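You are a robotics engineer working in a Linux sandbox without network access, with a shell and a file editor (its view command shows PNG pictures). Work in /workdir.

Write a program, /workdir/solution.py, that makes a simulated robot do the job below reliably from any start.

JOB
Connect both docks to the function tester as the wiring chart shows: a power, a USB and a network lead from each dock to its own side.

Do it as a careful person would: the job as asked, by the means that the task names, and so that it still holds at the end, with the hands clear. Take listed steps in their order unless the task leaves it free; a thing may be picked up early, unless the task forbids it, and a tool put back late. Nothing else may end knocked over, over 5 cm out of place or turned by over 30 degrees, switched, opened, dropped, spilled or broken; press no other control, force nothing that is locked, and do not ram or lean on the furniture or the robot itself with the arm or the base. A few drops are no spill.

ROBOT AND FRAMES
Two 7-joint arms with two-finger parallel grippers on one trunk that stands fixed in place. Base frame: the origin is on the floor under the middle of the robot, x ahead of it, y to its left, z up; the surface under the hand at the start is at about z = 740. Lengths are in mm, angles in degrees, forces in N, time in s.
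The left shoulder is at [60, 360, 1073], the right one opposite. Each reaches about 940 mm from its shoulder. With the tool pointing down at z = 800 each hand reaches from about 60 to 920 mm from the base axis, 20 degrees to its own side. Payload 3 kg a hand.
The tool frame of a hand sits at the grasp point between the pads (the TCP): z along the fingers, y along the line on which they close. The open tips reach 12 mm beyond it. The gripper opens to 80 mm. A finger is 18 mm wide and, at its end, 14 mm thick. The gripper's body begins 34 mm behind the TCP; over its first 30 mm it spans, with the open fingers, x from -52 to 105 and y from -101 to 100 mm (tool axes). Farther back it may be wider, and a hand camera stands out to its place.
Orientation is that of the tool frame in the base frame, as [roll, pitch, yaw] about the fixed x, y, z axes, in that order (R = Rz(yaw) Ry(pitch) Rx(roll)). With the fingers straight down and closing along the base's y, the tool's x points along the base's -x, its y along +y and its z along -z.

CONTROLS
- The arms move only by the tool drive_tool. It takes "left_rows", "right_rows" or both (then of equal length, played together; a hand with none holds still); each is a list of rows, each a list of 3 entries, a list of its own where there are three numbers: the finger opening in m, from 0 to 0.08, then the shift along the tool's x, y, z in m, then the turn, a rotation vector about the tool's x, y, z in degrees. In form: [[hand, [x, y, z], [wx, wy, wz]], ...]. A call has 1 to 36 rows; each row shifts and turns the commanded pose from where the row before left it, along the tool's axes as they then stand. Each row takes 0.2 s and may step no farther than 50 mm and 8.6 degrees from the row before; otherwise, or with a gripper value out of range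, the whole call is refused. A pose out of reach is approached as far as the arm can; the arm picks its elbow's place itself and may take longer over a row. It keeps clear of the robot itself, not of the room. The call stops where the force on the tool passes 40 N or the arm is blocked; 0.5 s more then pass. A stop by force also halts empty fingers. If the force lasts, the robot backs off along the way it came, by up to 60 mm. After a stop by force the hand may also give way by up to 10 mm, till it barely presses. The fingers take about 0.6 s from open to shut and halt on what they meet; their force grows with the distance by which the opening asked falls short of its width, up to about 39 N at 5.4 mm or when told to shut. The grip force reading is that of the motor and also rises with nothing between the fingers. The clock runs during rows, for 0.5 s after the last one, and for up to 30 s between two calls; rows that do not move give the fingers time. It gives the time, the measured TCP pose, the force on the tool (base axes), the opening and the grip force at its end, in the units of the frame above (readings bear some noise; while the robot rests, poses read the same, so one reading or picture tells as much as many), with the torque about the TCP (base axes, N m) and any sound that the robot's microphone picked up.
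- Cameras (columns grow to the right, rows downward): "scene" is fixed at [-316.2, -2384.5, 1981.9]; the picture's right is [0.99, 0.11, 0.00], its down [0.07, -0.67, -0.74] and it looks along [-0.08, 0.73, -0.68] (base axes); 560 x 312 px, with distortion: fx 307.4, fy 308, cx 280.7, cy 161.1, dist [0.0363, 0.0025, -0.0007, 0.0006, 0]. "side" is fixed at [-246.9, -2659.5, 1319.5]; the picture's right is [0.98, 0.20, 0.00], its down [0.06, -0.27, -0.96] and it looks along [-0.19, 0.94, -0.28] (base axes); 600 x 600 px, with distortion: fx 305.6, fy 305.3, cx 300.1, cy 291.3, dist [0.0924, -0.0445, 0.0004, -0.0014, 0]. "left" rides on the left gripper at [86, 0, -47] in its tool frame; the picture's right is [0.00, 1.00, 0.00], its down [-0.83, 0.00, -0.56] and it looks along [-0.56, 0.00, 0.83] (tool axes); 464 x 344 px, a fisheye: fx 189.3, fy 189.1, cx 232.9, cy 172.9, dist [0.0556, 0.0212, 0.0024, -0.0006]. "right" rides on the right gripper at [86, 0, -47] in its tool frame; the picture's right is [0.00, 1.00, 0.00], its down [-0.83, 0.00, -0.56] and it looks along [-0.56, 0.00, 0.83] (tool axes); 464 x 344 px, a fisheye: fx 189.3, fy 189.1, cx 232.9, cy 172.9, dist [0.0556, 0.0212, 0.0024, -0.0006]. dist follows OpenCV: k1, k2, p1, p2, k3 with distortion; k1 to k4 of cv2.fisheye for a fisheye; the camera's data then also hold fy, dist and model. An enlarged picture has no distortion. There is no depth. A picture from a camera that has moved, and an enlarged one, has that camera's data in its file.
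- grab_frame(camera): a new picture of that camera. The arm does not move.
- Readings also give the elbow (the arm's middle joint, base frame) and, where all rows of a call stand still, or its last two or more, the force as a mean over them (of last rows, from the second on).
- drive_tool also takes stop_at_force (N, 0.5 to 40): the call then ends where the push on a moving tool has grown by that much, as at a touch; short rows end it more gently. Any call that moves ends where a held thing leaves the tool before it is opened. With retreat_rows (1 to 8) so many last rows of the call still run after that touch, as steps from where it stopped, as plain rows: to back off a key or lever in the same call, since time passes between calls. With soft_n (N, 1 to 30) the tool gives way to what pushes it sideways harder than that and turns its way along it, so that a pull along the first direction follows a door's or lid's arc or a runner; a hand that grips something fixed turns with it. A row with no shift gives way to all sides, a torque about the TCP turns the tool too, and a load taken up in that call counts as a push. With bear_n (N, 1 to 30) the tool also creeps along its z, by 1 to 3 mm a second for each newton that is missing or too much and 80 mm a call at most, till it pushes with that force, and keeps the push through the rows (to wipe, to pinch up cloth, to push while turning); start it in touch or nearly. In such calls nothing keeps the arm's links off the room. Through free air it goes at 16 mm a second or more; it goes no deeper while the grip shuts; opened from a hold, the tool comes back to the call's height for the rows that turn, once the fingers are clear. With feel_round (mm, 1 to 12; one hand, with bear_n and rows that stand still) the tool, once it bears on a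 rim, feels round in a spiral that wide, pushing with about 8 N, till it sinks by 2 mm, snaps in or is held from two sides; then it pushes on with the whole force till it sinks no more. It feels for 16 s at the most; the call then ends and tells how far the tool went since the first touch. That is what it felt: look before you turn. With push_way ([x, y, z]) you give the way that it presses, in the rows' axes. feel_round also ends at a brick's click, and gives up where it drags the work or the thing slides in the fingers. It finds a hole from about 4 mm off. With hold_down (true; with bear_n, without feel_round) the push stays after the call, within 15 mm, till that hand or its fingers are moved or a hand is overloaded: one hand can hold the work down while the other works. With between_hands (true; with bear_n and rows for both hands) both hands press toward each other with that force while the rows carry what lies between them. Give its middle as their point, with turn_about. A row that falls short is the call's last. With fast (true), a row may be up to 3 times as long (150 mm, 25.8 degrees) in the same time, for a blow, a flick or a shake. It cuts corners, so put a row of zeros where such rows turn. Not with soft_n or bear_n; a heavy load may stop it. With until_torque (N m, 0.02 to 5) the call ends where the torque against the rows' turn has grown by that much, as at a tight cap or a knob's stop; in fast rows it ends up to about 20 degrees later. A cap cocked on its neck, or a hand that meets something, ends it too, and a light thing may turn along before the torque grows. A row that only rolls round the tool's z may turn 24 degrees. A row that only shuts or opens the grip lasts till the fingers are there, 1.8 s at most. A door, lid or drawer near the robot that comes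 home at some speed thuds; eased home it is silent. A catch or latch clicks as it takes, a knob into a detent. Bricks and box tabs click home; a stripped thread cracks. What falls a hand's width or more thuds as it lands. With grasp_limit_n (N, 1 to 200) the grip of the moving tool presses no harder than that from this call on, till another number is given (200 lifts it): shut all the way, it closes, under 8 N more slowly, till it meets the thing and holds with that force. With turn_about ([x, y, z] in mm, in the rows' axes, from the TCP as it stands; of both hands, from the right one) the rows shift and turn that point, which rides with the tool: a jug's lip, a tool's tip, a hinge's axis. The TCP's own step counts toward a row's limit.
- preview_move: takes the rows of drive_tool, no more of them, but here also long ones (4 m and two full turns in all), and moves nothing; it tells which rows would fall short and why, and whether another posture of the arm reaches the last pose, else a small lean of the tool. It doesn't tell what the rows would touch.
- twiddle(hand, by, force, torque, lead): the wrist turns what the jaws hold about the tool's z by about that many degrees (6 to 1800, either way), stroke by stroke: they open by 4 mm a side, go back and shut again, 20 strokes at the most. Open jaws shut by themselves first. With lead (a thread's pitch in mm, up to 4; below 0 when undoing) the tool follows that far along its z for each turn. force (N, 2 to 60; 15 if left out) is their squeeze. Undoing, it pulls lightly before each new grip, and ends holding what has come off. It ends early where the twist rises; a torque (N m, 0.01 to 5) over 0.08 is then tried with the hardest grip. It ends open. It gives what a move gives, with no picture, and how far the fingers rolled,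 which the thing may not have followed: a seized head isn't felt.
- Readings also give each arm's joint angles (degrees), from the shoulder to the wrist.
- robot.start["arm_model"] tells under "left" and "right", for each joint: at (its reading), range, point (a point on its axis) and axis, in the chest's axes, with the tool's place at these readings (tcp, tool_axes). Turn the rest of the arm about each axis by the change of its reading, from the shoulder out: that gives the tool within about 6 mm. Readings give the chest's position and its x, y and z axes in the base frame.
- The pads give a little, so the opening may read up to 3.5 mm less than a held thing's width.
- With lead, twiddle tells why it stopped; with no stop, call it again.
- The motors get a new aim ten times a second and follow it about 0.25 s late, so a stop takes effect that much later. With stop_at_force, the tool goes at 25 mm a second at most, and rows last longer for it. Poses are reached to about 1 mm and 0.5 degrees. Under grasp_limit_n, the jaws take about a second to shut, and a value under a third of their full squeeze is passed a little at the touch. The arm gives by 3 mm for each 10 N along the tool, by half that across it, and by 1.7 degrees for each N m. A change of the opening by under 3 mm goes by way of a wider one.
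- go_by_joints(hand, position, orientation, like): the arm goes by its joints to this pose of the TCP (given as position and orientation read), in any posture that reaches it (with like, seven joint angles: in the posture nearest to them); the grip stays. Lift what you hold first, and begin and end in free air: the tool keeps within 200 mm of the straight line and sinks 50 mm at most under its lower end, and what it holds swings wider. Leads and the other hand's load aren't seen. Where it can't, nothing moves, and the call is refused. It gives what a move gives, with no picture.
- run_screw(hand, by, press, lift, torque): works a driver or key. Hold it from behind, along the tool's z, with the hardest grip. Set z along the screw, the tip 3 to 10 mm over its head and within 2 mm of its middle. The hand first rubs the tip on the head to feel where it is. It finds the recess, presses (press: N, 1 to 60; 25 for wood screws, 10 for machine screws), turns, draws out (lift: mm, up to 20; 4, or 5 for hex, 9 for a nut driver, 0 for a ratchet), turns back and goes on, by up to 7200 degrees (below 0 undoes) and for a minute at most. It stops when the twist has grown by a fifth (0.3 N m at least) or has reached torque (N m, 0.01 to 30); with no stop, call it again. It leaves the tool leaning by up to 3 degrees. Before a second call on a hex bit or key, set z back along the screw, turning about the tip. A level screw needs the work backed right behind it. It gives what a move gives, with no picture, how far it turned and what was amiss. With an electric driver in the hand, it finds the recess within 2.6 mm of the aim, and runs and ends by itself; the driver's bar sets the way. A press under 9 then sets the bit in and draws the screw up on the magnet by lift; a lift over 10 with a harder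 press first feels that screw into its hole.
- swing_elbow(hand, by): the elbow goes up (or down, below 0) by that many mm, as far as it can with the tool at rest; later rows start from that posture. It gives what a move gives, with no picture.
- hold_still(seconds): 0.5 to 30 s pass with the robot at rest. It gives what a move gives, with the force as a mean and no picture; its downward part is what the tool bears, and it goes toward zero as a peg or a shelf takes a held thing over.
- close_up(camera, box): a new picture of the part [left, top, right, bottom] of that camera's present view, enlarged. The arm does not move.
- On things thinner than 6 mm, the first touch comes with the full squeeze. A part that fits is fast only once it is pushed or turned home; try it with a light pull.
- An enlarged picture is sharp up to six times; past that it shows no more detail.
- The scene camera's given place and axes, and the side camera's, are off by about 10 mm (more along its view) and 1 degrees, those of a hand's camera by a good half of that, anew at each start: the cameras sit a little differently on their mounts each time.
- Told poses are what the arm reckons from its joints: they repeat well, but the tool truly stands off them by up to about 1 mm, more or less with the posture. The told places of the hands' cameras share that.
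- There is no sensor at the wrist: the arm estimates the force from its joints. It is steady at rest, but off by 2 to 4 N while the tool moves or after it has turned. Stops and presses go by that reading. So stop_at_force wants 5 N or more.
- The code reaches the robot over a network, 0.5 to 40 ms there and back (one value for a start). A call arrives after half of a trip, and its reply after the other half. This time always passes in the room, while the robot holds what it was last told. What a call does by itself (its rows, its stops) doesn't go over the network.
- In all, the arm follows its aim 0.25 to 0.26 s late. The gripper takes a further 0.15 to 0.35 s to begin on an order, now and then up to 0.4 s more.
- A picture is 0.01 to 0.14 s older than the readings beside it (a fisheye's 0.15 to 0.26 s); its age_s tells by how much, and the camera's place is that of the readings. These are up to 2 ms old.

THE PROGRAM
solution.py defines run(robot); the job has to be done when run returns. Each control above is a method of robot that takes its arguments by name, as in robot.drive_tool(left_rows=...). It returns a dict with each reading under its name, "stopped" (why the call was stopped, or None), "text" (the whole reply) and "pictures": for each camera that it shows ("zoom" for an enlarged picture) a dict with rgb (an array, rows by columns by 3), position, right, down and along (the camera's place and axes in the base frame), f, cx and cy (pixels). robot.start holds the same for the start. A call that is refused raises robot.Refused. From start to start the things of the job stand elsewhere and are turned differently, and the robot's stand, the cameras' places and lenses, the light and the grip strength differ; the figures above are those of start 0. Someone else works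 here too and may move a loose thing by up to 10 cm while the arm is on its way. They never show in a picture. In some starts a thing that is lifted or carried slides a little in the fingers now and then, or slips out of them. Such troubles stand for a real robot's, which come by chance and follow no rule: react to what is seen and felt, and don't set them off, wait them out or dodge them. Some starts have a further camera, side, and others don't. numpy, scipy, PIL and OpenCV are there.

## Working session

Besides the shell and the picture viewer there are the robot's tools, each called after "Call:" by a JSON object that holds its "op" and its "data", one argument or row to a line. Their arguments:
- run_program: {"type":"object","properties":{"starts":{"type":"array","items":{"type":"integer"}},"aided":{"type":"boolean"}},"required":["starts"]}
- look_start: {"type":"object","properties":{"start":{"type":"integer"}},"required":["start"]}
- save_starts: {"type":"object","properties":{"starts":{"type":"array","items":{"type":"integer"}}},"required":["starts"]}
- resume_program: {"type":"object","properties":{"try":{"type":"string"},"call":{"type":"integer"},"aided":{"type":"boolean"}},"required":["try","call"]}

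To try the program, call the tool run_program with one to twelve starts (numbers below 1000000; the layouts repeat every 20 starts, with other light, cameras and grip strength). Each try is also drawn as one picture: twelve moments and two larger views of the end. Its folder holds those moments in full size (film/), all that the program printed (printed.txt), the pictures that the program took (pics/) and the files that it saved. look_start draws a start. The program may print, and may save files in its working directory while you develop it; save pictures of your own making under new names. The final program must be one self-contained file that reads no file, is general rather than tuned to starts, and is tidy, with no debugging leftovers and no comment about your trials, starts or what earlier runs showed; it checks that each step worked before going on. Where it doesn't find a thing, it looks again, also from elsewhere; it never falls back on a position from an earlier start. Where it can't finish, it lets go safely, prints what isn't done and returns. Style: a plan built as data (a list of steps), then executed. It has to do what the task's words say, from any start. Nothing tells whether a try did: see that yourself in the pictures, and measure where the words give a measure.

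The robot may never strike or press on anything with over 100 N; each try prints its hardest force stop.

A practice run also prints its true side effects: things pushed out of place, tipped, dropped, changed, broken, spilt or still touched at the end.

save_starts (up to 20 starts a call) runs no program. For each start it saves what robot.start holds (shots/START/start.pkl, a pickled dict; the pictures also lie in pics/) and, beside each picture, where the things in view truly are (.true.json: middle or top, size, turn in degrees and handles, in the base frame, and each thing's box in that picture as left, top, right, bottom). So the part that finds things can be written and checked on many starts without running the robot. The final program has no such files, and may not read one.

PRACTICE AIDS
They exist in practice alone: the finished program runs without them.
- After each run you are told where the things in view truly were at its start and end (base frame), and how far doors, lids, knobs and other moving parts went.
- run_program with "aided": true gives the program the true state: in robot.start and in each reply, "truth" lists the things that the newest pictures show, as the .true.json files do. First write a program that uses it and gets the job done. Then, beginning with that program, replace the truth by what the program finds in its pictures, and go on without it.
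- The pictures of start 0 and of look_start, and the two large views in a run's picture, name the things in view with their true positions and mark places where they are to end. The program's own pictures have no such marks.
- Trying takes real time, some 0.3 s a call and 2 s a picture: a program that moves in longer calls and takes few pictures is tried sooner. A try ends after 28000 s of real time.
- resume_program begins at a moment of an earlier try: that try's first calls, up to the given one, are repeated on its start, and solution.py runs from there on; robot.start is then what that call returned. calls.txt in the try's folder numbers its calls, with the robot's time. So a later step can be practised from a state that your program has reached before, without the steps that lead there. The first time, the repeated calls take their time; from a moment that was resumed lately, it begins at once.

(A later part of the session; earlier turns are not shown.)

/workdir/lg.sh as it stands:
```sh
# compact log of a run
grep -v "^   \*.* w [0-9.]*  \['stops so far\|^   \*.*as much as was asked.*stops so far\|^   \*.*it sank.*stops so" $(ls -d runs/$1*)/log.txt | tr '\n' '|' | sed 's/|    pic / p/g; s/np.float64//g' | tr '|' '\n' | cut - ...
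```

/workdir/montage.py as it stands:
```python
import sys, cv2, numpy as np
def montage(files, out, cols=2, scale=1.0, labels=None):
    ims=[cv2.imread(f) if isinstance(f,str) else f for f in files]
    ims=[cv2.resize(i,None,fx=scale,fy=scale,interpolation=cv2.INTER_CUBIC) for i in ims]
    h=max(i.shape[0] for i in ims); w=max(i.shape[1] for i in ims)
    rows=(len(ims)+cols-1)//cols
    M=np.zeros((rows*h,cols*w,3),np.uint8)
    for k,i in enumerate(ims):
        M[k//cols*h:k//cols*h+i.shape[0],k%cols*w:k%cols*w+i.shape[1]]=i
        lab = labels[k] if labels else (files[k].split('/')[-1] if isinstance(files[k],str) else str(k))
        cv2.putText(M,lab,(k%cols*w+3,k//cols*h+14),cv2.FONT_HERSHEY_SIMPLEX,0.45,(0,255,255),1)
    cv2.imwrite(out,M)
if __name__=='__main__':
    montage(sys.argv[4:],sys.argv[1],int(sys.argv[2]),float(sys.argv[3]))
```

Call:
{"op": "run_program", "data": {
  "starts": [14,15,18,16,1,6,0,2]
}}

```text
start 14: the program ran to its end; ended at 1245 s after 823 calls; force stops 0; side effects: none; picture: runs/018_start14/film.png
truly, at the start (base frame, mm): power lead middle [371.0, 56.0, 744.0]; power plug middle [469.0, 97.0, 746.0], turned -81.0 degrees; power plug middle [470.0, 46.0, 746.0], turned -79.0 degrees; usb lead middle [278.0, 232.0, 742.0]; usb plug middle [358.0, 297.0, 744.0], turned -66.0 degrees; usb plug middle [379.0, 250.0, 744.0], turned -66.0 degrees; network lead middle [288.0, 148.0, 743.0]; network plug middle [389.0, 176.0, 747.0], turned -89.0 degrees; network plug middle [390.0, 124.0, 747.0], turned -89.0 degrees; power lead middle [373.0, -149.0, 743.0]; power plug middle [472.0, -121.0, 746.0], turned -89.0 degrees; power plug middle [473.0, -173.0, 746.0], turned -89.0 degrees; usb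 lead middle [346.0, -7.0, 743.0]; usb plug middle [449.0, -10.0, 745.0], turned -105.0 degrees; usb plug middle [434.0, -60.0, 744.0], turned -106.0 degrees; network lead middle [482.0, -281.0, 743.0]
truly, at the end (base frame, mm): power lead middle [467.0, 89.0, 772.0]; power plug middle [516.0, 193.0, 776.0], turned -86.0 degrees; power plug middle [516.0, 114.0, 776.0], turned 71.0 degrees; usb lead middle [424.0, 155.0, 761.0]; usb plug middle [516.0, 230.0, 776.0], turned -90.0 degrees; usb plug middle [516.0, 78.0, 776.0], turned -90.0 degrees; network lead middle [438.0, 155.0, 757.0]; network plug middle [519.0, 266.0, 776.0], turned -90.0 degrees; network plug middle [519.0, 42.0, 775.0], turned -89.0 degrees; power lead middle [419.0, -133.0, 758.0]; power plug middle [516.0, -94.0, 776.0], turned -90.0 degrees; power plug middle [516.0, -174.0, 776.0], turned -90.0 degrees; usb lead middle [465.0, -83.0, 772.0]; usb plug middle [515.0, -56.0, 776.0], turned -96.0 degrees; usb plug middle [516.0, -209.0, 776.0], turned -91.0 degrees; network lead middle [436.0, -135.0, 766.0]
658 connect left USB lead: a move was refused: it found no way there; nothing moved
680 connect left USB lead: a move was refused: it found no way there; nothing moved
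823 All six leads are plugged in.

start 15: the program ran to its end; ended at 1081 s after 715 calls; force stops 0; side effects: none; picture: runs/018_start15/film.png
truly, at the start (base frame, mm): power lead middle [345.0, 117.0, 743.0]; power plug middle [448.0, 123.0, 746.0], turned -101.0 degrees; power plug middle [439.0, 72.0, 746.0], turned -101.0 degrees; usb lead middle [275.0, 277.0, 743.0]; usb plug middle [368.0, 320.0, 744.0], turned -80.0 degrees; usb plug middle [378.0, 269.0, 745.0], turned -81.0 degrees; network lead middle [377.0, 265.0, 743.0]; network plug middle [481.0, 249.0, 747.0], turned -113.0 degrees; network plug middle [461.0, 201.0, 747.0], turned -113.0 degrees; power lead middle [370.0, -63.0, 743.0]; power plug middle [473.0, -55.0, 746.0], turned -100.0 degrees; power plug middle [464.0, -106.0, 746.0], turned -100.0 degrees; usb lead middle [354.0, 10.0, 742.0]; usb plug middle [454.0, 36.0, 744.0], turned -90.0 degrees; usb plug middle [454.0, -16.0, 744.0], turned -90.0 degrees; network lead middle [347.0, -242.0, 743.0]
truly, at the end (base frame, mm): power lead middle [419.0, 205.0, 759.0]; power plug middle [516.0, 244.0, 776.0], turned -90.0 degrees; power plug middle [516.0, 164.0, 776.0], turned -90.0 degrees; usb lead middle [423.0, 205.0, 763.0]; usb plug middle [516.0, 280.0, 776.0], turned -90.0 degrees; usb plug middle [516.0, 128.0, 776.0], turned -90.0 degrees; network lead middle [438.0, 204.0, 759.0]; network plug middle [519.0, 316.0, 776.0], turned -90.0 degrees; network plug middle [519.0, 92.0, 776.0], turned -90.0 degrees; power lead middle [419.0, -83.0, 759.0]; power plug middle [516.0, -44.0, 776.0], turned -90.0 degrees; power plug middle [516.0, -124.0, 776.0], turned -90.0 degrees; usb lead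 middle [424.0, -84.0, 759.0]; usb plug middle [516.0, -8.0, 776.0], turned -90.0 degrees; usb plug middle [516.0, -160.0, 776.0], turned -90.0 degrees; network lead middle [436.0, -84.0, 766.0]
406 connect left network lead: the lead is caught
715 All six leads are plugged in.

start 18: the program ran to its end; ended at 1472 s after 1030 calls; force stops 0; side effects: none; picture: runs/018_start18/film.png
truly, at the start (base frame, mm): power lead middle [365.0, 69.0, 743.0]; power plug middle [468.0, 78.0, 746.0], turned -100.0 degrees; power plug middle [459.0, 27.0, 746.0], turned -100.0 degrees; usb lead middle [302.0, 311.0, 742.0]; usb plug middle [405.0, 308.0, 744.0], turned -106.0 degrees; usb plug middle [390.0, 258.0, 744.0], turned -106.0 degrees; network lead middle [290.0, 151.0, 743.0]; network plug middle [391.0, 182.0, 747.0], turned -88.0 degrees; network plug middle [393.0, 130.0, 747.0], turned -88.0 degrees; power lead middle [304.0, -93.0, 743.0]; power plug middle [406.0, -111.0, 746.0], turned -115.0 degrees; power plug middle [384.0, -158.0, 746.0], turned -115.0 degrees; usb lead middle [395.0, -6.0, 742.0]; usb plug middle [495.0, -29.0, 744.0], turned -118.0 degrees; usb plug middle [471.0, -75.0, 744.0], turned -118.0 degrees; network lead middle [467.0, -347.0, 743.0]
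truly, at the end (base frame, mm): power lead middle [419.0, 155.0, 760.0]; power plug middle [516.0, 194.0, 776.0], turned -90.0 degrees; power plug middle [516.0, 114.0, 776.0], turned -90.0 degrees; usb lead middle [423.0, 154.0, 763.0]; usb plug middle [516.0, 230.0, 776.0], turned -90.0 degrees; usb plug middle [516.0, 78.0, 776.0], turned -90.0 degrees; network lead middle [438.0, 154.0, 759.0]; network plug middle [519.0, 266.0, 776.0], turned -90.0 degrees; network plug middle [519.0, 42.0, 776.0], turned -90.0 degrees; power lead middle [419.0, -132.0, 760.0]; power plug middle [516.0, -94.0, 776.0], turned -90.0 degrees; power plug middle [516.0, -174.0, 776.0], turned -90.0 degrees; usb lead middle [424.0, -131.0, 759.0]; usb plug middle [516.0, -58.0, 776.0], turned -90.0 degrees; usb plug middle [516.0, -210.0, 776.0], turned -90.0 degrees; network lead middle [423.0, -122.0, 757.0]
414 connect right network lead: the right network lead cannot be gripped safely
426 connect right network lead: the right network lead cannot be gripped safely
438 connect right network lead: the right network lead cannot be gripped safely
450 connect right network lead: the right network lead cannot be gripped safely
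462 connect right network lead: the right network lead cannot be gripped safely
474 connect right network lead: the right network lead cannot be gripped safely
486 connect right network lead: the right network lead cannot be gripped safely
498 connect right network lead: the right network lead cannot be gripped safely
518 inspect right: the right network lead cannot be gripped safely
538 inspect right: the right network lead cannot be gripped safely
558 inspect right: the right network lead cannot be gripped safely
578 inspect right: the right network lead cannot be gripped safely
598 inspect right: the right network lead cannot be gripped safely
947 inspect right: the right network lead cannot be gripped safely
967 inspect right: the right network lead cannot be gripped safely
987 inspect right: the right network lead cannot be gripped safely
1007 inspect right: the right network lead cannot be gripped safely
1027 inspect right: the right network lead cannot be gripped safely
1030 Not done: the right network lead is not plugged in; inspect right; inspect right

start 16: the program ran to its end; ended at 1374 s after 952 calls; force stops 0; side effects: none; picture: runs/018_start16/film.png
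truly, at the start (base frame, mm): power lead middle [524.0, 63.0, 744.0]; power plug middle [613.0, 111.0, 746.0], turned -76.0 degrees; power plug middle [628.0, 61.0, 746.0], turned -79.0 degrees; usb lead middle [609.0, 341.0, 742.0]; usb plug middle [704.0, 380.0, 744.0], turned -83.0 degrees; usb plug middle [711.0, 328.0, 744.0], turned -83.0 degrees; network lead middle [509.0, 159.0, 743.0]; network plug middle [599.0, 212.0, 747.0], turned -74.0 degrees; network plug middle [614.0, 163.0, 747.0], turned -74.0 degrees; power lead middle [537.0, -121.0, 743.0]; power plug middle [640.0, -116.0, 746.0], turned -102.0 degrees; power plug middle [630.0, -167.0, 746.0], turned -102.0 degrees; usb lead middle [503.0, 11.0, 743.0]; usb plug middle [604.0, -7.0, 744.0], turned -115.0 degrees; usb plug middle [582.0, -54.0, 744.0], turned -115.0 degrees; network lead middle [430.0, -226.0, 743.0]
truly, at the end (base frame, mm): power lead middle [607.0, 58.0, 760.0]; power plug middle [666.0, 192.0, 776.0], turned -83.0 degrees; power plug middle [666.0, 7.0, 750.0], turned -35.0 degrees; usb lead middle [575.0, 155.0, 758.0]; usb plug middle [666.0, 230.0, 777.0], turned -90.0 degrees; usb plug middle [666.0, 78.0, 776.0], turned -90.0 degrees; network lead middle [587.0, 153.0, 758.0]; network plug middle [668.0, 266.0, 775.0], turned -89.0 degrees; network plug middle [669.0, 42.0, 776.0], turned -91.0 degrees; power lead middle [569.0, -134.0, 759.0]; power plug middle [666.0, -94.0, 776.0], turned -90.0 degrees; power plug middle [666.0, -174.0, 776.0], turned -90.0 degrees; usb lead middle [584.0, -110.0, 764.0]; usb plug middle [666.0, -57.0, 775.0], turned -90.0 degrees; usb plug middle [666.0, -209.0, 776.0], turned -90.0 degrees; network lead middle [586.0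, -134.0, 767.0]
344 connect left network lead: the left power lead cannot be gripped safely
357 connect left network lead: the left power lead cannot be gripped safely
370 connect left network lead: the left power lead cannot be gripped safely
383 connect left network lead: the left power lead cannot be gripped safely
396 connect left network lead: the left power lead cannot be gripped safely
523 connect left power lead: the fingers shut to 1.2 mm instead of 4 mm
540 connect left power lead: the left power lead cannot be gripped safely
555 connect left power lead: the left power lead cannot be gripped safely
570 connect left power lead: the left power lead cannot be gripped safely
585 connect left power lead: the left power lead cannot be gripped safely
600 connect left power lead: the left power lead cannot be gripped safely
615 connect left power lead: the left power lead cannot be gripped safely
630 connect left power lead: the left power lead cannot be gripped safely
652 connect left USB lead: the lead slipped from the fingers
833 inspect left: the left power lead cannot be gripped safely
854 inspect left: the left power lead cannot be gripped safely
875 inspect left: the left power lead cannot be gripped safely
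904 inspect left: the fingers shut to 0.0 mm instead of 4 mm
930 inspect left: the left power lead cannot be gripped safely
952 Not done: the left power lead is not plugged in; inspect left

start 1: the program ran to its end; ended at 1459 s after 931 calls; force stops 0; side effects: none; picture: runs/018_start1/film.png
truly, at the start (base frame, mm): power lead middle [364.0, 96.0, 743.0]; power plug middle [467.0, 96.0, 746.0], turned -104.0 degrees; power plug middle [454.0, 46.0, 746.0], turned -104.0 degrees; usb lead middle [374.0, 251.0, 745.0]; usb plug middle [462.0, 305.0, 744.0], turned -78.0 degrees; usb plug middle [477.0, 255.0, 744.0], turned -72.0 degrees; network lead middle [370.0, 222.0, 745.0]; network plug middle [471.0, 191.0, 747.0], turned -121.0 degrees; network plug middle [442.0, 145.0, 747.0], turned -122.0 degrees; power lead middle [361.0, -100.0, 743.0]; power plug middle [459.0, -133.0, 746.0], turned -123.0 degrees; power plug middle [430.0, -177.0, 746.0], turned -123.0 degrees; usb lead middle [353.0, -21.0, 742.0]; usb plug middle [456.0, -30.0, 744.0], turned -110.0 degrees; usb plug middle [438.0, -79.0, 744.0], turned -110.0 degrees; network lead middle [329.0, -207.0, 743.0]
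truly, at the end (base frame, mm): power lead middle [419.0, 154.0, 759.0]; power plug middle [516.0, 194.0, 776.0], turned -90.0 degrees; power plug middle [516.0, 114.0, 776.0], turned -90.0 degrees; usb lead middle [423.0, 155.0, 763.0]; usb plug middle [516.0, 230.0, 776.0], turned -90.0 degrees; usb plug middle [516.0, 78.0, 776.0], turned -90.0 degrees; network lead middle [438.0, 154.0, 761.0]; network plug middle [519.0, 266.0, 776.0], turned -90.0 degrees; network plug middle [519.0, 42.0, 776.0], turned -90.0 degrees; power lead middle [431.0, -150.0, 776.0]; power plug middle [516.0, -94.0, 775.0], turned -90.0 degrees; power plug middle [516.0, -174.0, 776.0], turned -90.0 degrees; usb lead middle [425.0, -134.0, 757.0]; usb plug middle [516.0, -58.0, 776.0], turned -90.0 degrees; usb plug middle [516.0, -210.0, 776.0], turned -90.0 degrees; network lead middle [437.0, -139.0, 790.0]
490 connect left network lead: the fingers shut to 13.4 mm instead of 15 mm
516 connect left network lead: the fingers shut to 13.4 mm instead of 15 mm
543 connect left network lead: the fingers shut to 13.4 mm instead of 15 mm
568 connect left network lead: the fingers shut to 13.4 mm instead of 15 mm
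931 All six leads are plugged in.

start 6: the program ran to its end; ended at 2021 s after 1309 calls; force stops 2, the hardest at 40 N; side effects: none; picture: runs/018_start6/film.png
truly, at the start (base frame, mm): power lead middle [385.0, 56.0, 744.0]; power plug middle [484.0, 86.0, 746.0], turned -88.0 degrees; power plug middle [484.0, 34.0, 746.0], turned -90.0 degrees; usb lead middle [376.0, 302.0, 742.0]; usb plug middle [475.0, 332.0, 744.0], turned -88.0 degrees; usb plug middle [477.0, 280.0, 744.0], turned -88.0 degrees; network lead middle [366.0, 210.0, 743.0]; network plug middle [464.0, 173.0, 747.0], turned -125.0 degrees; network plug middle [435.0, 131.0, 747.0], turned -125.0 degrees; power lead middle [338.0, -207.0, 744.0]; power plug middle [409.0, -132.0, 746.0], turned -58.0 degrees; power plug middle [438.0, -175.0, 746.0], turned -58.0 degrees; usb lead middle [306.0, 29.0, 742.0]; usb plug middle [406.0, 58.0, 744.0], turned -90.0 degrees; usb plug middle [406.0, 5.0, 744.0], turned -89.0 degrees; network lead middle [327.0, -203.0, 745.0]
truly, at the end (base frame, mm): power lead middle [373.0, 137.0, 760.0]; power plug middle [516.0, 194.0, 777.0], turned -89.0 degrees; power plug middle [321.0, 69.0, 746.0], turned 133.0 degrees; usb lead middle [407.0, 82.0, 759.0]; usb plug middle [460.0, 179.0, 744.0], turned -68.0 degrees; usb plug middle [515.0, 77.0, 776.0], turned -88.0 degrees; network lead middle [438.0, 155.0, 758.0]; network plug middle [519.0, 266.0, 776.0], turned -89.0 degrees; network plug middle [519.0, 42.0, 776.0], turned -90.0 degrees; power lead middle [419.0, -134.0, 759.0]; power plug middle [516.0, -94.0, 776.0], turned -90.0 degrees; power plug middle [516.0, -174.0, 776.0], turned -90.0 degrees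; usb lead middle [423.0, -136.0, 765.0]; usb plug middle [516.0, -58.0, 777.0], turned -89.0 degrees; usb plug middle [516.0, -210.0, 776.0], turned -90.0 degrees; network lead middle [437.0, -133.0, 766.0]
373 connect left network lead: the left power lead cannot be gripped safely
386 connect left network lead: the left power lead cannot be gripped safely
399 connect left network lead: the left power lead cannot be gripped safely
412 connect left network lead: the left power lead cannot be gripped safely
425 connect left network lead: the left power lead cannot be gripped safely
664 connect left power lead: the fingers shut to 0.0 mm instead of 4 mm
670 connect left power lead: the left arm met something on its way
689 connect left power lead: the fingers shut to 1.6 mm instead of 12 mm
962 inspect left: not every plug was seen in its seat
1073 inspect left: the left USB lead cannot be gripped safely
1114 inspect left: the lead is caught
1249 inspect left: the fingers shut to 15.6 mm instead of 12 mm
1289 inspect left: the fingers shut to 3.5 mm instead of 12 mm
1309 Not done: the left power lead is not plugged in; the left USB lead is not plugged in; inspect left

start 0: the program ran to its end; ended at 1049 s after 705 calls; force stops 0; side effects: none; picture: runs/018_start0/film.png
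truly, at the start (base frame, mm): power lead middle [387.0, 74.0, 743.0]; power plug middle [489.0, 91.0, 746.0], turned -95.0 degrees; power plug middle [485.0, 40.0, 746.0], turned -95.0 degrees; usb lead middle [414.0, 306.0, 742.0]; usb plug middle [517.0, 305.0, 744.0], turned -105.0 degrees; usb plug middle [503.0, 255.0, 744.0], turned -105.0 degrees; network lead middle [306.0, 71.0, 742.0]; network plug middle [401.0, 114.0, 747.0], turned -80.0 degrees; network plug middle [410.0, 63.0, 747.0], turned -80.0 degrees; power lead middle [353.0, -157.0, 743.0]; power plug middle [452.0, -128.0, 746.0], turned -88.0 degrees; power plug middle [454.0, -180.0, 746.0], turned -88.0 degrees; usb lead middle [360.0, -41.0, 742.0]; usb plug middle [457.0, -6.0, 744.0], turned -85.0 degrees; usb plug middle [462.0, -58.0, 744.0], turned -85.0 degrees; network lead middle [414.0, -232.0, 743.0]
truly, at the end (base frame, mm): power lead middle [469.0, 154.0, 758.0]; power plug middle [566.0, 194.0, 776.0], turned -90.0 degrees; power plug middle [566.0, 114.0, 776.0], turned -90.0 degrees; usb lead middle [473.0, 155.0, 762.0]; usb plug middle [566.0, 230.0, 776.0], turned -90.0 degrees; usb plug middle [566.0, 78.0, 776.0], turned -91.0 degrees; network lead middle [499.0, 150.0, 772.0]; network plug middle [569.0, 42.0, 777.0], turned -92.0 degrees; network plug middle [569.0, 266.0, 776.0], turned -89.0 degrees; power lead middle [469.0, -133.0, 759.0]; power plug middle [566.0, -94.0, 776.0], turned -90.0 degrees; power plug middle [566.0, -174.0, 776.0], turned -90.0 degrees; usb lead middle [473.0, -134.0, 765.0]; usb plug middle [566.0, -58.0, 776.0], turned -90.0 degrees; usb plug middle [566.0, -210.0, 776.0], turned -90.0 degrees; network lead middle [486.0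, -133.0, 765.0]
705 All six leads are plugged in.

start 2: the program ran to its end; ended at 1223 s after 819 calls; force stops 0; side effects: none; picture: runs/018_start2/film.png
truly, at the start (base frame, mm): power lead middle [467.0, 109.0, 743.0]; power plug middle [571.0, 104.0, 746.0], turned -107.0 degrees; power plug middle [555.0, 54.0, 746.0], turned -107.0 degrees; usb lead middle [445.0, 190.0, 742.0]; usb plug middle [541.0, 226.0, 744.0], turned -84.0 degrees; usb plug middle [547.0, 174.0, 744.0], turned -84.0 degrees; network lead middle [556.0, 117.0, 744.0]; network plug middle [631.0, 188.0, 747.0], turned -61.0 degrees; network plug middle [656.0, 142.0, 747.0], turned -61.0 degrees; power lead middle [491.0, -122.0, 743.0]; power plug middle [594.0, -132.0, 746.0], turned -110.0 degrees; power plug middle [576.0, -181.0, 746.0], turned -110.0 degrees; usb lead middle [522.0, 4.0, 742.0]; usb plug middle [623.0, -15.0, 744.0], turned -116.0 degrees; usb plug middle [600.0, -62.0, 744.0], turned -116.0 degrees; network lead middle [536.0, -287.0, 743.0]
truly, at the end (base frame, mm): power lead middle [568.0, 156.0, 760.0]; power plug middle [666.0, 194.0, 776.0], turned -90.0 degrees; power plug middle [666.0, 114.0, 776.0], turned -91.0 degrees; usb lead middle [574.0, 154.0, 759.0]; usb plug middle [666.0, 230.0, 776.0], turned -90.0 degrees; usb plug middle [666.0, 78.0, 776.0], turned -90.0 degrees; network lead middle [590.0, 152.0, 760.0]; network plug middle [669.0, 266.0, 776.0], turned -90.0 degrees; network plug middle [669.0, 42.0, 776.0], turned -90.0 degrees; power lead middle [569.0, -133.0, 758.0]; power plug middle [666.0, -94.0, 776.0], turned -90.0 degrees; power plug middle [666.0, -174.0, 776.0], turned -90.0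 degrees; usb lead middle [573.0, -134.0, 764.0]; usb plug middle [666.0, -58.0, 776.0], turned -90.0 degrees; usb plug middle [666.0, -210.0, 776.0], turned -90.0 degrees; network lead middle [586.0, -133.0, 765.0]
603 connect left USB lead: the fingers shut to 15.5 mm instead of 17 mm
627 connect left USB lead: the fingers shut to 15.5 mm instead of 17 mm
788 inspect left: not every plug was seen in its seat
819 All six leads are plugged in.
```

```bash
cd /workdir && sh lg.sh 018_start18 150 | head -70
```

```text
    pic 11 p16 p21 p28 p37 p42 p46 p50
calibrated 42 [ -7.93   1.25  -2.59  -0.17   0.09   0.5  528.38  10.14 775.47  -0.13] 0.23 p59 p63 p67 p75 p79 p84 p89 p97 p102 p106 p110
calibrated 42 [ -1.11  -1.85  -0.76  -0.15   0.21  -0.07 528.6   11.31 776.97  -0.03] 0.19 p118 p122 p126
stock right power lead (-123,-121 -24° 1.40) (-145,-168 -24° 1.40)
stock left power lead (-69,15 -12° 1.40) (-61,68 -6° 1.40)
stock right USB lead (-58,-87 -30° 1.40) (-34,-41 -30° 1.40)
stock left USB lead (-137,245 -18° 1.36) (-123,295 -18° 1.36)
stock right network lead (30,-311 12° 1.40) (42,-362 12° 1.40)
stock left network lead (-139,119 6° 1.40) (-141,170 0° 1.39)
order ['right USB lead', 'right power lead', 'right network lead', 'left network lead', 'left power lead', 'left USB lead'] 4.51 p131 p135
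== right USB lead [-68.0, -220.0] (-58,-86 -30° 1.40) (-34,-38 -24° 1.40) p139
  move right power lead (-124,-121 -25° 0.99) by 12.0 at 4.0
  grasp: cost 0.0 open 24 yaw -25 z 0.2 width 11.0
  lay down at [-200. -100.] -20 p159 p163
== right USB lead [-68.0, -220.0] (-58,-86 -30° 1.40) (-33,-39 -24° 1.40) p167
  move right power lead (-154,-164 -15° 0.98) by 12.0 at 4.0
  grasp: cost 0.0 open 24 yaw -15 z 0.5 width 11.2
  lay down at [-200. -160.] -15 p187 p191
== right USB lead [-68.0, -220.0] (-58,-86 -30° 1.40) (-34,-38 -24° 1.40) p195
 plug (-57,-85 -28° 0.90) -> -220.0 0.0
  grasp: cost 0.0 open 29 yaw -28 z -0.3 width 16.0 p207 p209 p211
  held: lift -0.9 (0.24) pitch 0.0 (0.11)
  push: [-0.3 -0.8 -0.3] False [ 2.5  1.6 -1.7]
  feel: [ 2.  -0.6 -0.2] True [ 0.5  0.1 -0.2]
  bear: [ 2.1 -0.6  0. ] True [-17.8   0.5   3.4] p224 p228
== right USB lead [-68.0] (-31,-50 30° 1.40) p233
 plug (-32,-50 32° 0.96) -> -68.0 3.0
  grasp: cost 3.0 open 39 yaw 8 z -0.1 width 16.0 p244 p246 p248
  held: lift 0.4 (0.34) pitch 0.0 (0.05)
  push: [-10.   -0.5   0.1] False [-1.9  1.5  0.3]
  feel: [-4.9 -1.3  0.5] True [-1.6  2.3 -1. ]
  bear: [-4.8 -1.2  0.7] True [-18.2  -0.5   2.9] p260 p264
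== right power lead [-104.0, -184.0] (-200,-159 -12° 1.40) (-193,-98 6° 1.40) p268
 plug (-200,-159 -12° 0.98) -> -184.0 0.0
  grasp: cost 0.0 open 24 yaw -12 z -0.5 width 11.2 p282 p284 p286
  held: lift -0.5 (0.22) pitch -0.7 (0.10)
  push: [-3.2 -1.  -0.3] False [-1.8 -0.7 -2.4]
  feel: [ 0.9 -1.  -0.2] True [-0.8  0.9 -1. ]
  bear: [ 1.  -0.9 -0.1] True [-17.2  -0.6   2.7] p300 p304
== right power lead [-104.0] (-183,-87 78° 1.40) p308
 plug (-183,-87 77° 0.98) -> -104.0 0.0
  grasp: cost 0.0 open 24 yaw 77 z 0.2 width 11.0 p325 p327 p329
  held: lift -0.1 (0.13) pitch -0.7 (0.06)
  push: [ 1.2 -1.  -0.4] True [-7.7 -3.8  2.2]
  bear: [ 1.2 -0.9 -0.3] True [-18.1  -6.1   4.5] p341 p345
== right network lead [-32.0, -256.0] (32,-312 12° 1.39) (42,-363 12° 1.38) p349
 plug (30,-311 12° 0.99) -> -32.0 None
  move right network lead (30,-311 12° 0.99) by 4.0 at 42.0
  grasp: cost 2.4 open 16 yaw 12 z 0.1 width 2.3
  lay down at [ -50. -280.] 12 p367 p371
== right network lead [-32.0, -256.0] (43,-362 0° 1.38) (-45,-275 24° 1.40) p375
 plug (-46,-275 26° 0.99) -> -32.0 0.0
  grasp: cost 0.0 open 27 yaw 26 z -0.2 width 14.2 p390 p392 p394
  held: lift -0.3 (0.35) pitch -1.0 (0.15)
  push: [-3.4 -0.5 -0.3] False [-0.5  1.  -0.8]
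  feel: [ 0.6 -1.  -0.2] True [-1.2 -0.5 -0.9]
  bear: [ 0.7 -1.  -0.1] True [-17.5  -3.6   3.4] p406 p410
== right network lead [-256.0] (-39,-262 -42° 1.39) p414
 plug (-39,-262 -44° 0.99) -> -256.0 None
!! 414 connect right network lead: the right network lead cannot be gripped safely p418 p422
== right network lead [-256.0] (-39,-263 -42° 1.39) p426
 plug (-40,-262 -44° 0.99) -> -256.0 None
!! 426 connect right network lead: the right network lead cannot be gripped safely p430 p434
== right network lead [-256.0] (-38,-263 -42° 1.39) p438
 plug (-39,-262 -44° 0.99) -> -256.0 None
!! 438 connect right network lead: the right network lead cannot be gripped safely p442 p446
== right network lead [-256.0] (-40,-262 -42° 1.39) p450
 plug (-39,-262 -44° 0.99) -> -256.0 None
!! 450 connect right network lead: the right network lead cannot be gripped safely p454 p458
== right network lead [-256.0] (-39,-263 -42° 1.39) p462
```

```bash
cd /workdir && sh lg.sh 018_start16 150 | sed -n '1,8p;38,100p'
```

```text
    pic 12 p15 p20 p25 p30 p34 p38 p42
calibrated 41 [  0.25   6.17  11.91   0.51   0.08   0.18 679.65   9.59 775.7   -0.02] 0.11 p48 p52 p56 p65 p68 p73 p78 p83 p87 p91 p95
calibrated 42 [  4.04  -0.95  -4.72  -0.13   0.24  -0.02 678.82  10.4  776.84   0.1 ] 0.13 p101 p105 p109
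stock right power lead (-38,-126 -12° 1.40) (-49,-177 -12° 1.40)
stock left power lead (-64,100 12° 1.40) (-51,51 12° 1.40)
stock right USB lead (-75,-18 -24° 1.40) (-94,-66 -24° 1.40)
stock left USB lead (34,316 6° 1.39) (28,367 6° 1.39)
stock right network lead (-150,-263 0° 1.40) (-150,-211 0° 1.40)
  grasp: cost 0.0 open 27 yaw -0 z -0.9 width 14.0 p269 p271 p273
  held: lift -0.1 (0.18) pitch -0.6 (0.12)
  push: [-3.8  0.3  0.1] False [ 0.7  0.6 -1.6]
  feel: [ 0.3 -0.5  0.2] True [-1.3  0.1 -0.3]
  bear: [ 0.5 -0.4  0.4] True [-17.6  -3.4   2.9] p285 p289
== right network lead [-256.0] (-141,-253 -72° 1.40) p292
 plug (-140,-254 -70° 0.99) -> -256.0 0.0
  grasp: cost 0.0 open 27 yaw -70 z -0.2 width 14.0 p306 p308 p310
  held: lift -0.7 (0.14) pitch -1.3 (0.07)
  push: [ 1.   0.  -0.6] True [-7.7  0.2  2.4]
  bear: [ 1.4  0.  -0.5] True [-19.   -0.8   5.9] p322 p326
inspect {-104.0: (-1.0), -68.0: (-1.0), -32.0: (-0.75), -184.0: (-0.5), -220.0: (-0.5), -256.0: (-0.5)} p335 p339
== left network lead [32.0, 256.0] (-67,152 18° 1.40) (-82,202 18° 1.40) p344
!! 344 connect left network lead: the left power lead cannot be gripped safely p348 p352
== left network lead [32.0, 256.0] (-67,152 18° 1.40) (-82,202 18° 1.39) p357
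!! 357 connect left network lead: the left power lead cannot be gripped safely p361 p365
== left network lead [32.0, 256.0] (-67,152 18° 1.40) (-82,202 18° 1.39) p370
!! 370 connect left network lead: the left power lead cannot be gripped safely p374 p378
== left network lead [32.0, 256.0] (-67,153 18° 1.40) (-82,203 18° 1.39) p383
!! 383 connect left network lead: the left power lead cannot be gripped safely p387 p391
== left network lead [32.0, 256.0] (-67,152 18° 1.40) (-82,202 18° 1.39) p396
!! 396 connect left network lead: the left power lead cannot be gripped safely p400 p404
== left network lead [32.0, 256.0] (-67,152 18° 1.40) (-82,202 18° 1.39) p408
 plug (-68,152 16° 0.99) -> 32.0 0.0
  grasp: cost 0.0 open 27 yaw 16 z -0.7 width 14.0 p418 p420 p422
  held: lift -0.0 (0.22) pitch -0.6 (0.06)
  push: [-3.6  0.2 -0.1] False [ 0.2 -0.2 -0.5]
  feel: [0.8 0.3 0.6] True [-1.9  1.2  0.5]
  bear: [1.  0.2 0.7] True [-14.5   4.8   2.1] p434 p438
== left network lead [256.0] (-78,199 42° 1.40) p442
 plug (-79,198 43° 0.99) -> 256.0 0.0
  grasp: cost 0.0 open 27 yaw 43 z -0.1 width 14.0 p454 p456 p458
  held: lift 0.6 (0.27) pitch 0.2 (0.13)
  push: [-4.1  0.2 -0.1] False [ 0.3 -1.5 -0.4]
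  feel: [ 0.2 -0.1  0.4] True [ 0.5  0.4 -0.2]
  bear: [ 0.3 -0.2  0.6] True [-14.9   0.9   3.7] p470 p474
== left power lead [104.0, 184.0] (-15,1 72° 1.34) (-72,85 60° 1.32) p478
 plug (-73,84 60° 0.98) -> 184.0 1.5
  grasp: cost 1.5 open 33 yaw 36 z 0.6 width 11.2 p489 p491 p493
  held: lift 0.0 (0.18) pitch 0.0 (0.02)
  push: [-8.1  0.3 -0.1] False [ 0.7 -0.3  0.8]
  feel: [1.7 0.1 0.4] True [ 0.2  1.3 -0.7]
  bear: [1.8 0.1 0.5] True [-17.1   2.2   3.4] p505 p509
== left power lead [104.0] (-11,-1 78° 1.28) p515
 plug (-13,-2 65° 0.92) -> 104.0 None
  move left power lead (-13,-2 65° 0.92) by 4.0 at 79.0
  grasp: cost 8.5 open 23 yaw -42 z 1.2 width 1.2
!! 523 connect left power lead: the fingers shut to 1.2 mm instead of 4 mm p530 p534
== left power lead [104.0] (-11,-6 66° 1.33) p540
 plug (-13,-5 57° 0.98) -> 104.0 None
!! 540 connect left power lead: the left power lead cannot be gripped safely p545 p549
== left power lead [104.0] (-11,-6 66° 1.33) p555
 plug (-13,-5 57° 0.98) -> 104.0 None
!! 555 connect left power lead: the left power lead cannot be gripped safely p560 p564
== left power lead [104.0] (-11,-6 66° 1.33) p570
 plug (-13,-5 57° 0.98) -> 104.0 None
!! 570 connect left power lead: the left power lead cannot be gripped safely p575 p579
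== left power lead [104.0] (-11,-5 66° 1.33) p585
 plug (-13,-5 57° 0.98) -> 104.0 None
!! 585 connect left power lead: the left power lead cannot be gripped safely p590 p594
== left power lead [104.0] (-11,-6 66° 1.33) p600
 plug (-13,-5 57° 0.98) -> 104.0 None
!! 600 connect left power lead: the left power lead cannot be gripped safely p605 p609
```

```bash
cd /workdir && cat pics.py t16.py && python3 pics.py 018_start18 3 0.75 349 375 414 && cp v/a.png v/a1.png && python3 pics.py 018_start16 3 0.75 339 344 438 474 478 515 && cp v/a.png v/a2.png; cat src/p3.py
```

```text
"""python3 pics.py RUN cols scale call... : montage of the zoom pictures taken at those calls (a-b for ranges)"""
import sys, glob, os, json, cv2, numpy as np
from montage import montage
def table(run):
    D = glob.glob('runs/%s*' % run)[0]
    calls = [int(l.split()[1]) for l in open(D + '/log.txt') if l.startswith('    pic')]
    files = sorted(glob.glob(D + '/pics/*_zoom.png'), key=lambda f: int(os.path.basename(f).split('_')[0]))
    return dict(zip(calls, files[len(files) - len(calls):]))
def picture(f):
    p = json.load(open(f[:-4] + '.json'))
    p = {k: (np.array(v) if isinstance(v, list) else v) for k, v in p.items()}
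    p['rgb'] = cv2.imread(f)[..., ::-1].copy()
    return p
if __name__ == '__main__':
    T = table(sys.argv[1]); want = []
    for a in sys.argv[4:]:
        lo, hi = (a.split('-') * 2)[:2] if '-' in a else (a, a)
        want += [c for c in T if int(lo) <= c <= int(hi)]
    ims = []
    for c in want:
        im = cv2.imread(T[c]); s = float(sys.argv[3]) * 448 / max(im.shape[:2])
        ims.append(cv2.resize(im, None, fx=s, fy=s, interpolation=cv2.INTER_AREA if s < 1 else cv2.INTER_CUBIC))
    montage(ims, 'v/a.png', int(sys.argv[2]), 1, [str(c) for c in want])
import pickle,time,sys
for f in ('p0','p1','p2','p3','p4'): exec(open(f'src/{f}.py').read())
np.set_printoptions(precision=2, suppress=True, linewidth=200)
def note_reply(*a): pass
def note(*a): print(*a)
def brief(panel, plugs): return ' '.join('(%.0f,%.0f %.0f° %.2f)' % (*panel.local(p.middle)[:2], wrapped(p.yaw), p.score) for p in plugs)
from pics import table, picture
from montage import montage
import glob,re
def show(im): return np.nan_to_num(im).clip(0,255).astype(np.uint8)[:,:,::-1].copy()
def setup(run):
    class R: start=pickle.load(open('shots/0/start.pkl','rb'))
    job=Job(R)
    cal=[np.array(re.search(r'\[(.*)\]',l).group(1).split(),float) for l in open(glob.glob('runs/%s*'%run)[0]+'/log.txt') if l.startswith('calibrated')]
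    for a,c in zip(job.arms.values(),cal):
        a.mount=c[:6]; a.panel=job.panel=Panel(*c[6:]); a.chain.elbow_room=c[7]+WALL-125 if a.side>0 else 520
    return job,table(run)
def case(run,call,hand,name,xy,done):
    job,T=setup(run); arm=job.arms[hand]
    for l in job.leads:
        if l.hand[0]+l.kind.name[0] in done: l.empty=[]
    lead=[l for l in job.leads if l.hand==hand and l.kind.name==name][0]
    view=View(picture(T[call]),arm.mount); job.look_from=lambda *a: view
    lead.plugs=[Plug(lead.kind,arm.panel.point(*xy[:2],-30),xy[2],1)]
    chart=job.examine(arm,lead,0); plug=lead.plugs[0]
    im=show(view.rgb); print(run,call,brief(arm.panel,[plug]))
    for p,_ in chart.trace(plug): cv2.circle(im,tuple(int(v) for v in view.project(p)),2,(255,0,255),-1)
    for fp,col in ((True,(0,255,0)),(False,(255,128,0))):
        t0=time.time(); g=job.best_grasp(arm,lead,chart,plug,fp)
        print('   ',fp,g and (round(g.cost,1),round(g.opening),g.thickness,round(tool_yaw(g.pose.rotation))),'%.1fs'%(time.time()-t0))
        if g:
            for s in (1,-1):
                q=g.pose.position-10*UP+np.array([(x,s*(g.opening/2+y),0) for x,y in ((-9,0),(9,0),(9,14),(-9,14))])@turn('z',tool_yaw(g.pose.rotation)).T
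                cv2.polylines(im,[view.project(q).astype(np.int32)],True,col,1)
    return im
if __name__=='__main__':
    ims=[case('017_start14',447,'left','power',(-57,35,73),'rp rU rn'),
         case('017_start14',286,'right','network',(50,-323,-32),'rp rU'),
         case('017_start3',601,'left','network',(-178,111,6),'rp rU rn lp lU'),
         case('017_start3',604,'left','network',(-167,92,18),'rp rU rn lp lU'),
         case('017_start3',349,'right','network',(-26,-270,-37),'rp rU'),
         case('016',741,'left','network',(-134,123,23),'rp rU rn lp lU')]
    montage(ims,'v/a.png',3,0.9)

# ---------------------------------------------------------------- leads and plugs in pictures

def mat_brightness(rgb):
    pixels = rgb.reshape(-1, 3)
    greens = pixels[pixels[:, 0] < 0.8 * pixels[:, 1], 1]
    if len(greens) < 200:
        raise Trouble("the mat is not in view")
    return np.median(greens)


def tints(rgb, sheen):
    """How surely each pixel has each lead's colour; rgb and sheen are in units of the mat's brightness."""
    red, green, blue = np.moveaxis(rgb, -1, 0)
    signs = {"power": (red - 1.5 * green + 0.5 * blue - 0.25) / 0.3,
             "network": (green - blue - 0.35) / 0.4,
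             "USB": (np.minimum(red, blue) - 0.6 * sheen - 0.95) / 0.4}
    return {name: np.clip(0.5 + np.nan_to_num(sign, nan=-1.0), 0, 1).astype(np.float32)
            for name, sign in signs.items()}


def patch(middle, yaw, along, across):
    """A level grid of points round a middle, turned by yaw."""
    along, across = np.meshgrid(along, across)
    return middle + np.stack([along, across, 0 * along], -1) @ turn("z", yaw).T


class Chart:
    """The mat as one picture shows it, redrawn from straight above with one cell to the mm."""

    def __init__(self, panel, view, middle, reach):
        self.panel, self.view = panel, view
        x, y, _ = panel.local(middle)
        self.x, self.y = np.meshgrid(x + np.arange(-reach, reach), y + np.arange(-reach, reach), indexing="ij")
        self.points = panel.point(self.x, self.y, 7 - SOCKET_HEIGHT)
        rgb = view.sample(self.points)
        self.seen = on_mat(self.x, self.y) & ~np.isnan(rgb[..., 0])
        self.brightness = mat_brightness(rgb[self.seen])
        rgb = rgb / self.brightness
        self.sheen = cv2.medianBlur(np.where(self.seen, 80 * rgb[..., 0], 45).clip(0, 255).astype(np.uint8), 61) / 80
        self.tints = {name: tint * self.seen for name, tint in tints(rgb, self.sheen).items()}

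    def at(self, layer, points):
        """A layer's values under a two-dimensional array of points."""
        cells = (self.panel.local(points)[..., :2] - (self.x[0, 0], self.y[0, 0])).astype(np.float32)
        return cv2.remap(np.asarray(layer, np.float32), cells[..., 1], cells[..., 0], cv2.INTER_LINEAR)

    def covered_by(self, plug, margin):
        """The cells under a plug's body and nose."""
        along, across, _ = np.moveaxis((self.points - plug.middle) @ turn("z", plug.yaw), -1, 0)
        length, width, _ = np.array(plug.kind.body) / 2 + margin
        return (along > -length) & (along < length + plug.kind.nose[0]) & (abs(across) < width)

    def plugs(self, kind, seated):
        """The loose plugs of one kind, best first; seated gives points on those in sockets."""
        tint = self.tints[kind.name]
        spots = self.points[cv2.blur(tint, (7, 7)) > 0.75][:30000]
        for point in seated:
            ray = point - self.view.origin
            shadow = point + ray * (self.points[0, 0, 2] - point[2]) / ray[2]
            spots = spots[np.linalg.norm(spots - shadow, axis=1) > 16]
        if not len(spots):
            return []
        spots[:, 2] = self.panel.mat_z + kind.body[2] / 2
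        length, width, _ = np.array(kind.body) / 2
        grid = patch(np.zeros(3), 0, np.arange(-36, 36.1, 1.5), np.arange(-15, 15.1, 1.5))
        along, side = grid[..., 0], abs(grid[..., 1])
        parts = ((1.0, (abs(along) < length - 1) & (side < width - 1)),
                 (0.4, (along < -length) & (side < 1)),
                 (-0.4, (abs(along) < length) & (side > width + 2) & (side < width + 6)),
                 (-0.3, (along < -length - 2) & (along > -length - 12) & (side > 5) & (side < width + 4)),
                 (-0.2, (along > length + 2) & (along < length + 8) & (side < width)),
                 (-0.3, (along > length + kind.nose[0] + 2) & (side < 5)))
        weights = sum(weight * part / part.sum() for weight, part in parts)
        grid, weights, yaws = grid[weights != 0], weights[weights != 0], np.arange(-180.0, 180.0, 6.0)
        scores = np.array([self.at(tint, spots[:, None] + grid @ turn("z", yaw).T) @ weights for yaw in yaws])
        found = []
        while scores.max() > 0.8:
            which, spot = np.unravel_index(scores.argmax(), scores.shape)
            found.append(Plug(kind, spots[spot], yaws[which], scores.max()))
            offsets = abs((spots - spots[spot]) @ turn("z", yaws[which]))
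            scores[:, (offsets[:, 0] < 28) & (offsets[:, 1] < 11)] = 0
        return found

    def trace(self, plug):
        """Points of a plug's cable, 5 mm apart, each with the direction back toward the plug."""
        point, yaw, course = plug.middle - (plug.kind.body[0] / 2 + 9) * heading(plug.yaw), plug.yaw, []
        bends = np.arange(-24, 25, 4)
        for _ in range(21):
            ways = np.array([heading(yaw + bend) for bend in bends])
            ahead = self.at(self.tints[plug.kind.name], point - ways[:, None] * np.arange(2, 15)[:, None]).mean(1)
            if ahead.max() < 0.3:
                break
            yaw += np.average(bends, weights=ahead > 0.9 * ahead.max())
            point = point - 5 * heading(yaw)
            course.append((point, yaw))
        return course


def outside(view, points, pixels):
    """How far the pixels lie outside the outline of a convex solid, in mm at the solid."""
    image = view.project(points)
    hull = image[cv2.convexHull(image.astype(np.float32), returnPoints=False)[:, 0]]
    edges = np.roll(hull, -1, axis=0) - hull
    normals = edges[:, ::-1] * (1, -1) / (np.linalg.norm(edges, axis=1, keepdims=True) + 1e-9)
    return (pixels @ normals.T - (hull * normals).sum(1)).max(-1) * view.pixel_size(points.mean(0))


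def fit_plug(chart, plug, alike):
    """Fits the outline of a lying plug to the picture behind a chart; alike are other plugs of its colour."""
    kind, view, rounding = plug.kind, chart.view, 1.5
    length, width, height = kind.body
    body = corners((rounding - length / 2, length / 2 - rounding), width - 2 * rounding, height - 2 * rounding)
    boot = np.vstack([corners([-length / 2], 3.4, 3.4), corners([-length / 2 - 9], 1.6, 1.6)])
    nose = corners((length / 2 + 2, length / 2 + kind.nose[0]), *kind.nose[1:])
    cable = corners((-length / 2 - 10, -length / 2 - 25), 5, 5)
    grid = patch(plug.middle, plug.yaw, np.arange(-28, 28, 0.4), np.arange(-22, 22, 0.4))
    colours = tints(view.sample(grid) / chart.brightness, chart.at(chart.sheen, grid))
    pixels, tint = view.project(grid).reshape(-1, 2), colours.pop(kind.name).ravel()
    hidden = sum(colours.values()).ravel() > 0.3
    for other in alike:
        hidden |= chart.at(chart.covered_by(other, 2.0), grid).ravel() > 0.5

    def distance(values, solid, pixels):
        return outside(view, plug.middle + (*values[:2], 0) + solid @ turn("z", plug.yaw + values[2]).T, pixels)

    values = np.zeros(4)
    for softness in (2.0, 0.6):
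        used = ((abs(distance(values, body, pixels) - rounding) < 1 + 2.5 * softness) & ~hidden
                & (distance(values, nose, pixels) > 0) & (distance(values, cable, pixels) > 0))

        def misfit(values):
            gap = np.minimum(distance(values, body, pixels[used]), distance(values, boot, pixels[used]))
            drawn = 0.5 + 0.5 * np.tanh((rounding + values[3] - gap) / softness)
            return np.concatenate([drawn - tint[used], values * (0.2, 0.2, 0.1, 5)])

        result = least_squares(misfit, values, loss="soft_l1", f_scale=0.5, max_nfev=25)
        values = result.x
    return Plug(kind, plug.middle + (*values[:2], 0), plug.yaw + values[2], np.mean(abs(result.fun) < 0.5))


def held_frame(pose):
    """The axes that a level plug has in the fingers."""
    return pose.rotation @ tool_axes(0, TILT).T


def measure_held(shots, kind, height):
    """The height of a held plug's tip above the TCP and its pitch, or None where its edges are not seen.

    The shots have different backgrounds, so only the plug's own edges are the same in all of them.
    """
    length, width, thickness = kind.body
    offsets = np.arange(-7, 7, 0.05)

    def edge(along, across, z):
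        y, z = np.meshgrid(across, z + offsets)
        points = np.stack([np.full_like(y, HOLD_BACK + along), y, z], -1)
        profiles = []
        for view, pose in shots:
            rgb = cv2.GaussianBlur(view.sample(pose.position + points @ held_frame(pose).T), (0, 0), 1.5)
            ahead, behind = np.roll(rgb, -2, axis=0), np.roll(rgb, 2, axis=0)
            contrast = (ahead - behind) / (ahead + behind + 40).mean(-1, keepdims=True)
            profiles.append(np.nan_to_num(np.linalg.norm(contrast.mean(1), axis=-1)) * (abs(offsets) < 6.8))
        return np.minimum(np.median(profiles, axis=0), 4 * np.min(profiles, axis=0))

    front = edge(length / 2 - 1.3, np.arange(2.5 - width / 2, width / 2 - 2.5, 0.1), height + thickness / 2)
    if front.max() < 0.08:
        return None
    lift = offsets[front.argmax()]
    rear = np.minimum(*(edge(1 - length / 2, side * np.arange(3.2, width / 2 - 1.2, 0.1), height + lift - thickness / 2)
                        for side in (1, -1)))
    weighted = rear / (1 + (offsets / 3) ** 2)
    slope = -offsets[weighted.argmax()] / (length - 2.3) if rear[weighted.argmax()] > 0.05 else 0.0
    note("  held: lift %.1f (%.2f) pitch %.1f (%.2f)" % (lift, front.max(), np.degrees(slope), rear[weighted.argmax()]))
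    return height + lift + slope * (1.3 + kind.nose[0]), np.degrees(np.arctan(slope))


def seating_gap(view, panel, kind, offset):
    """How far a plug stands out from its seat, seen from above; None where no plug shows there."""
    length, width, height = kind.body
    cell, start = 0.25, 8.0
    y, x = np.meshgrid(np.arange(-width / 2 - 3, width / 2 + 3, cell), -np.arange(start, length + 16, cell))
    colours = tints(view.sample(panel.point(x, offset + y, height / 2 - 0.5)) / mat_brightness(view.rgb), 0.6)
    on_body = colours.pop(kind.name).sum(1) * cell > (width + 7) / 2
    crossed = sum(colours.values()).sum(1) * cell > 2
    tally = np.cumsum(np.where(on_body, cell, -cell * ~crossed))
    return start + cell * (tally.argmax() + 1) - length if tally.max() > 6 else None
```

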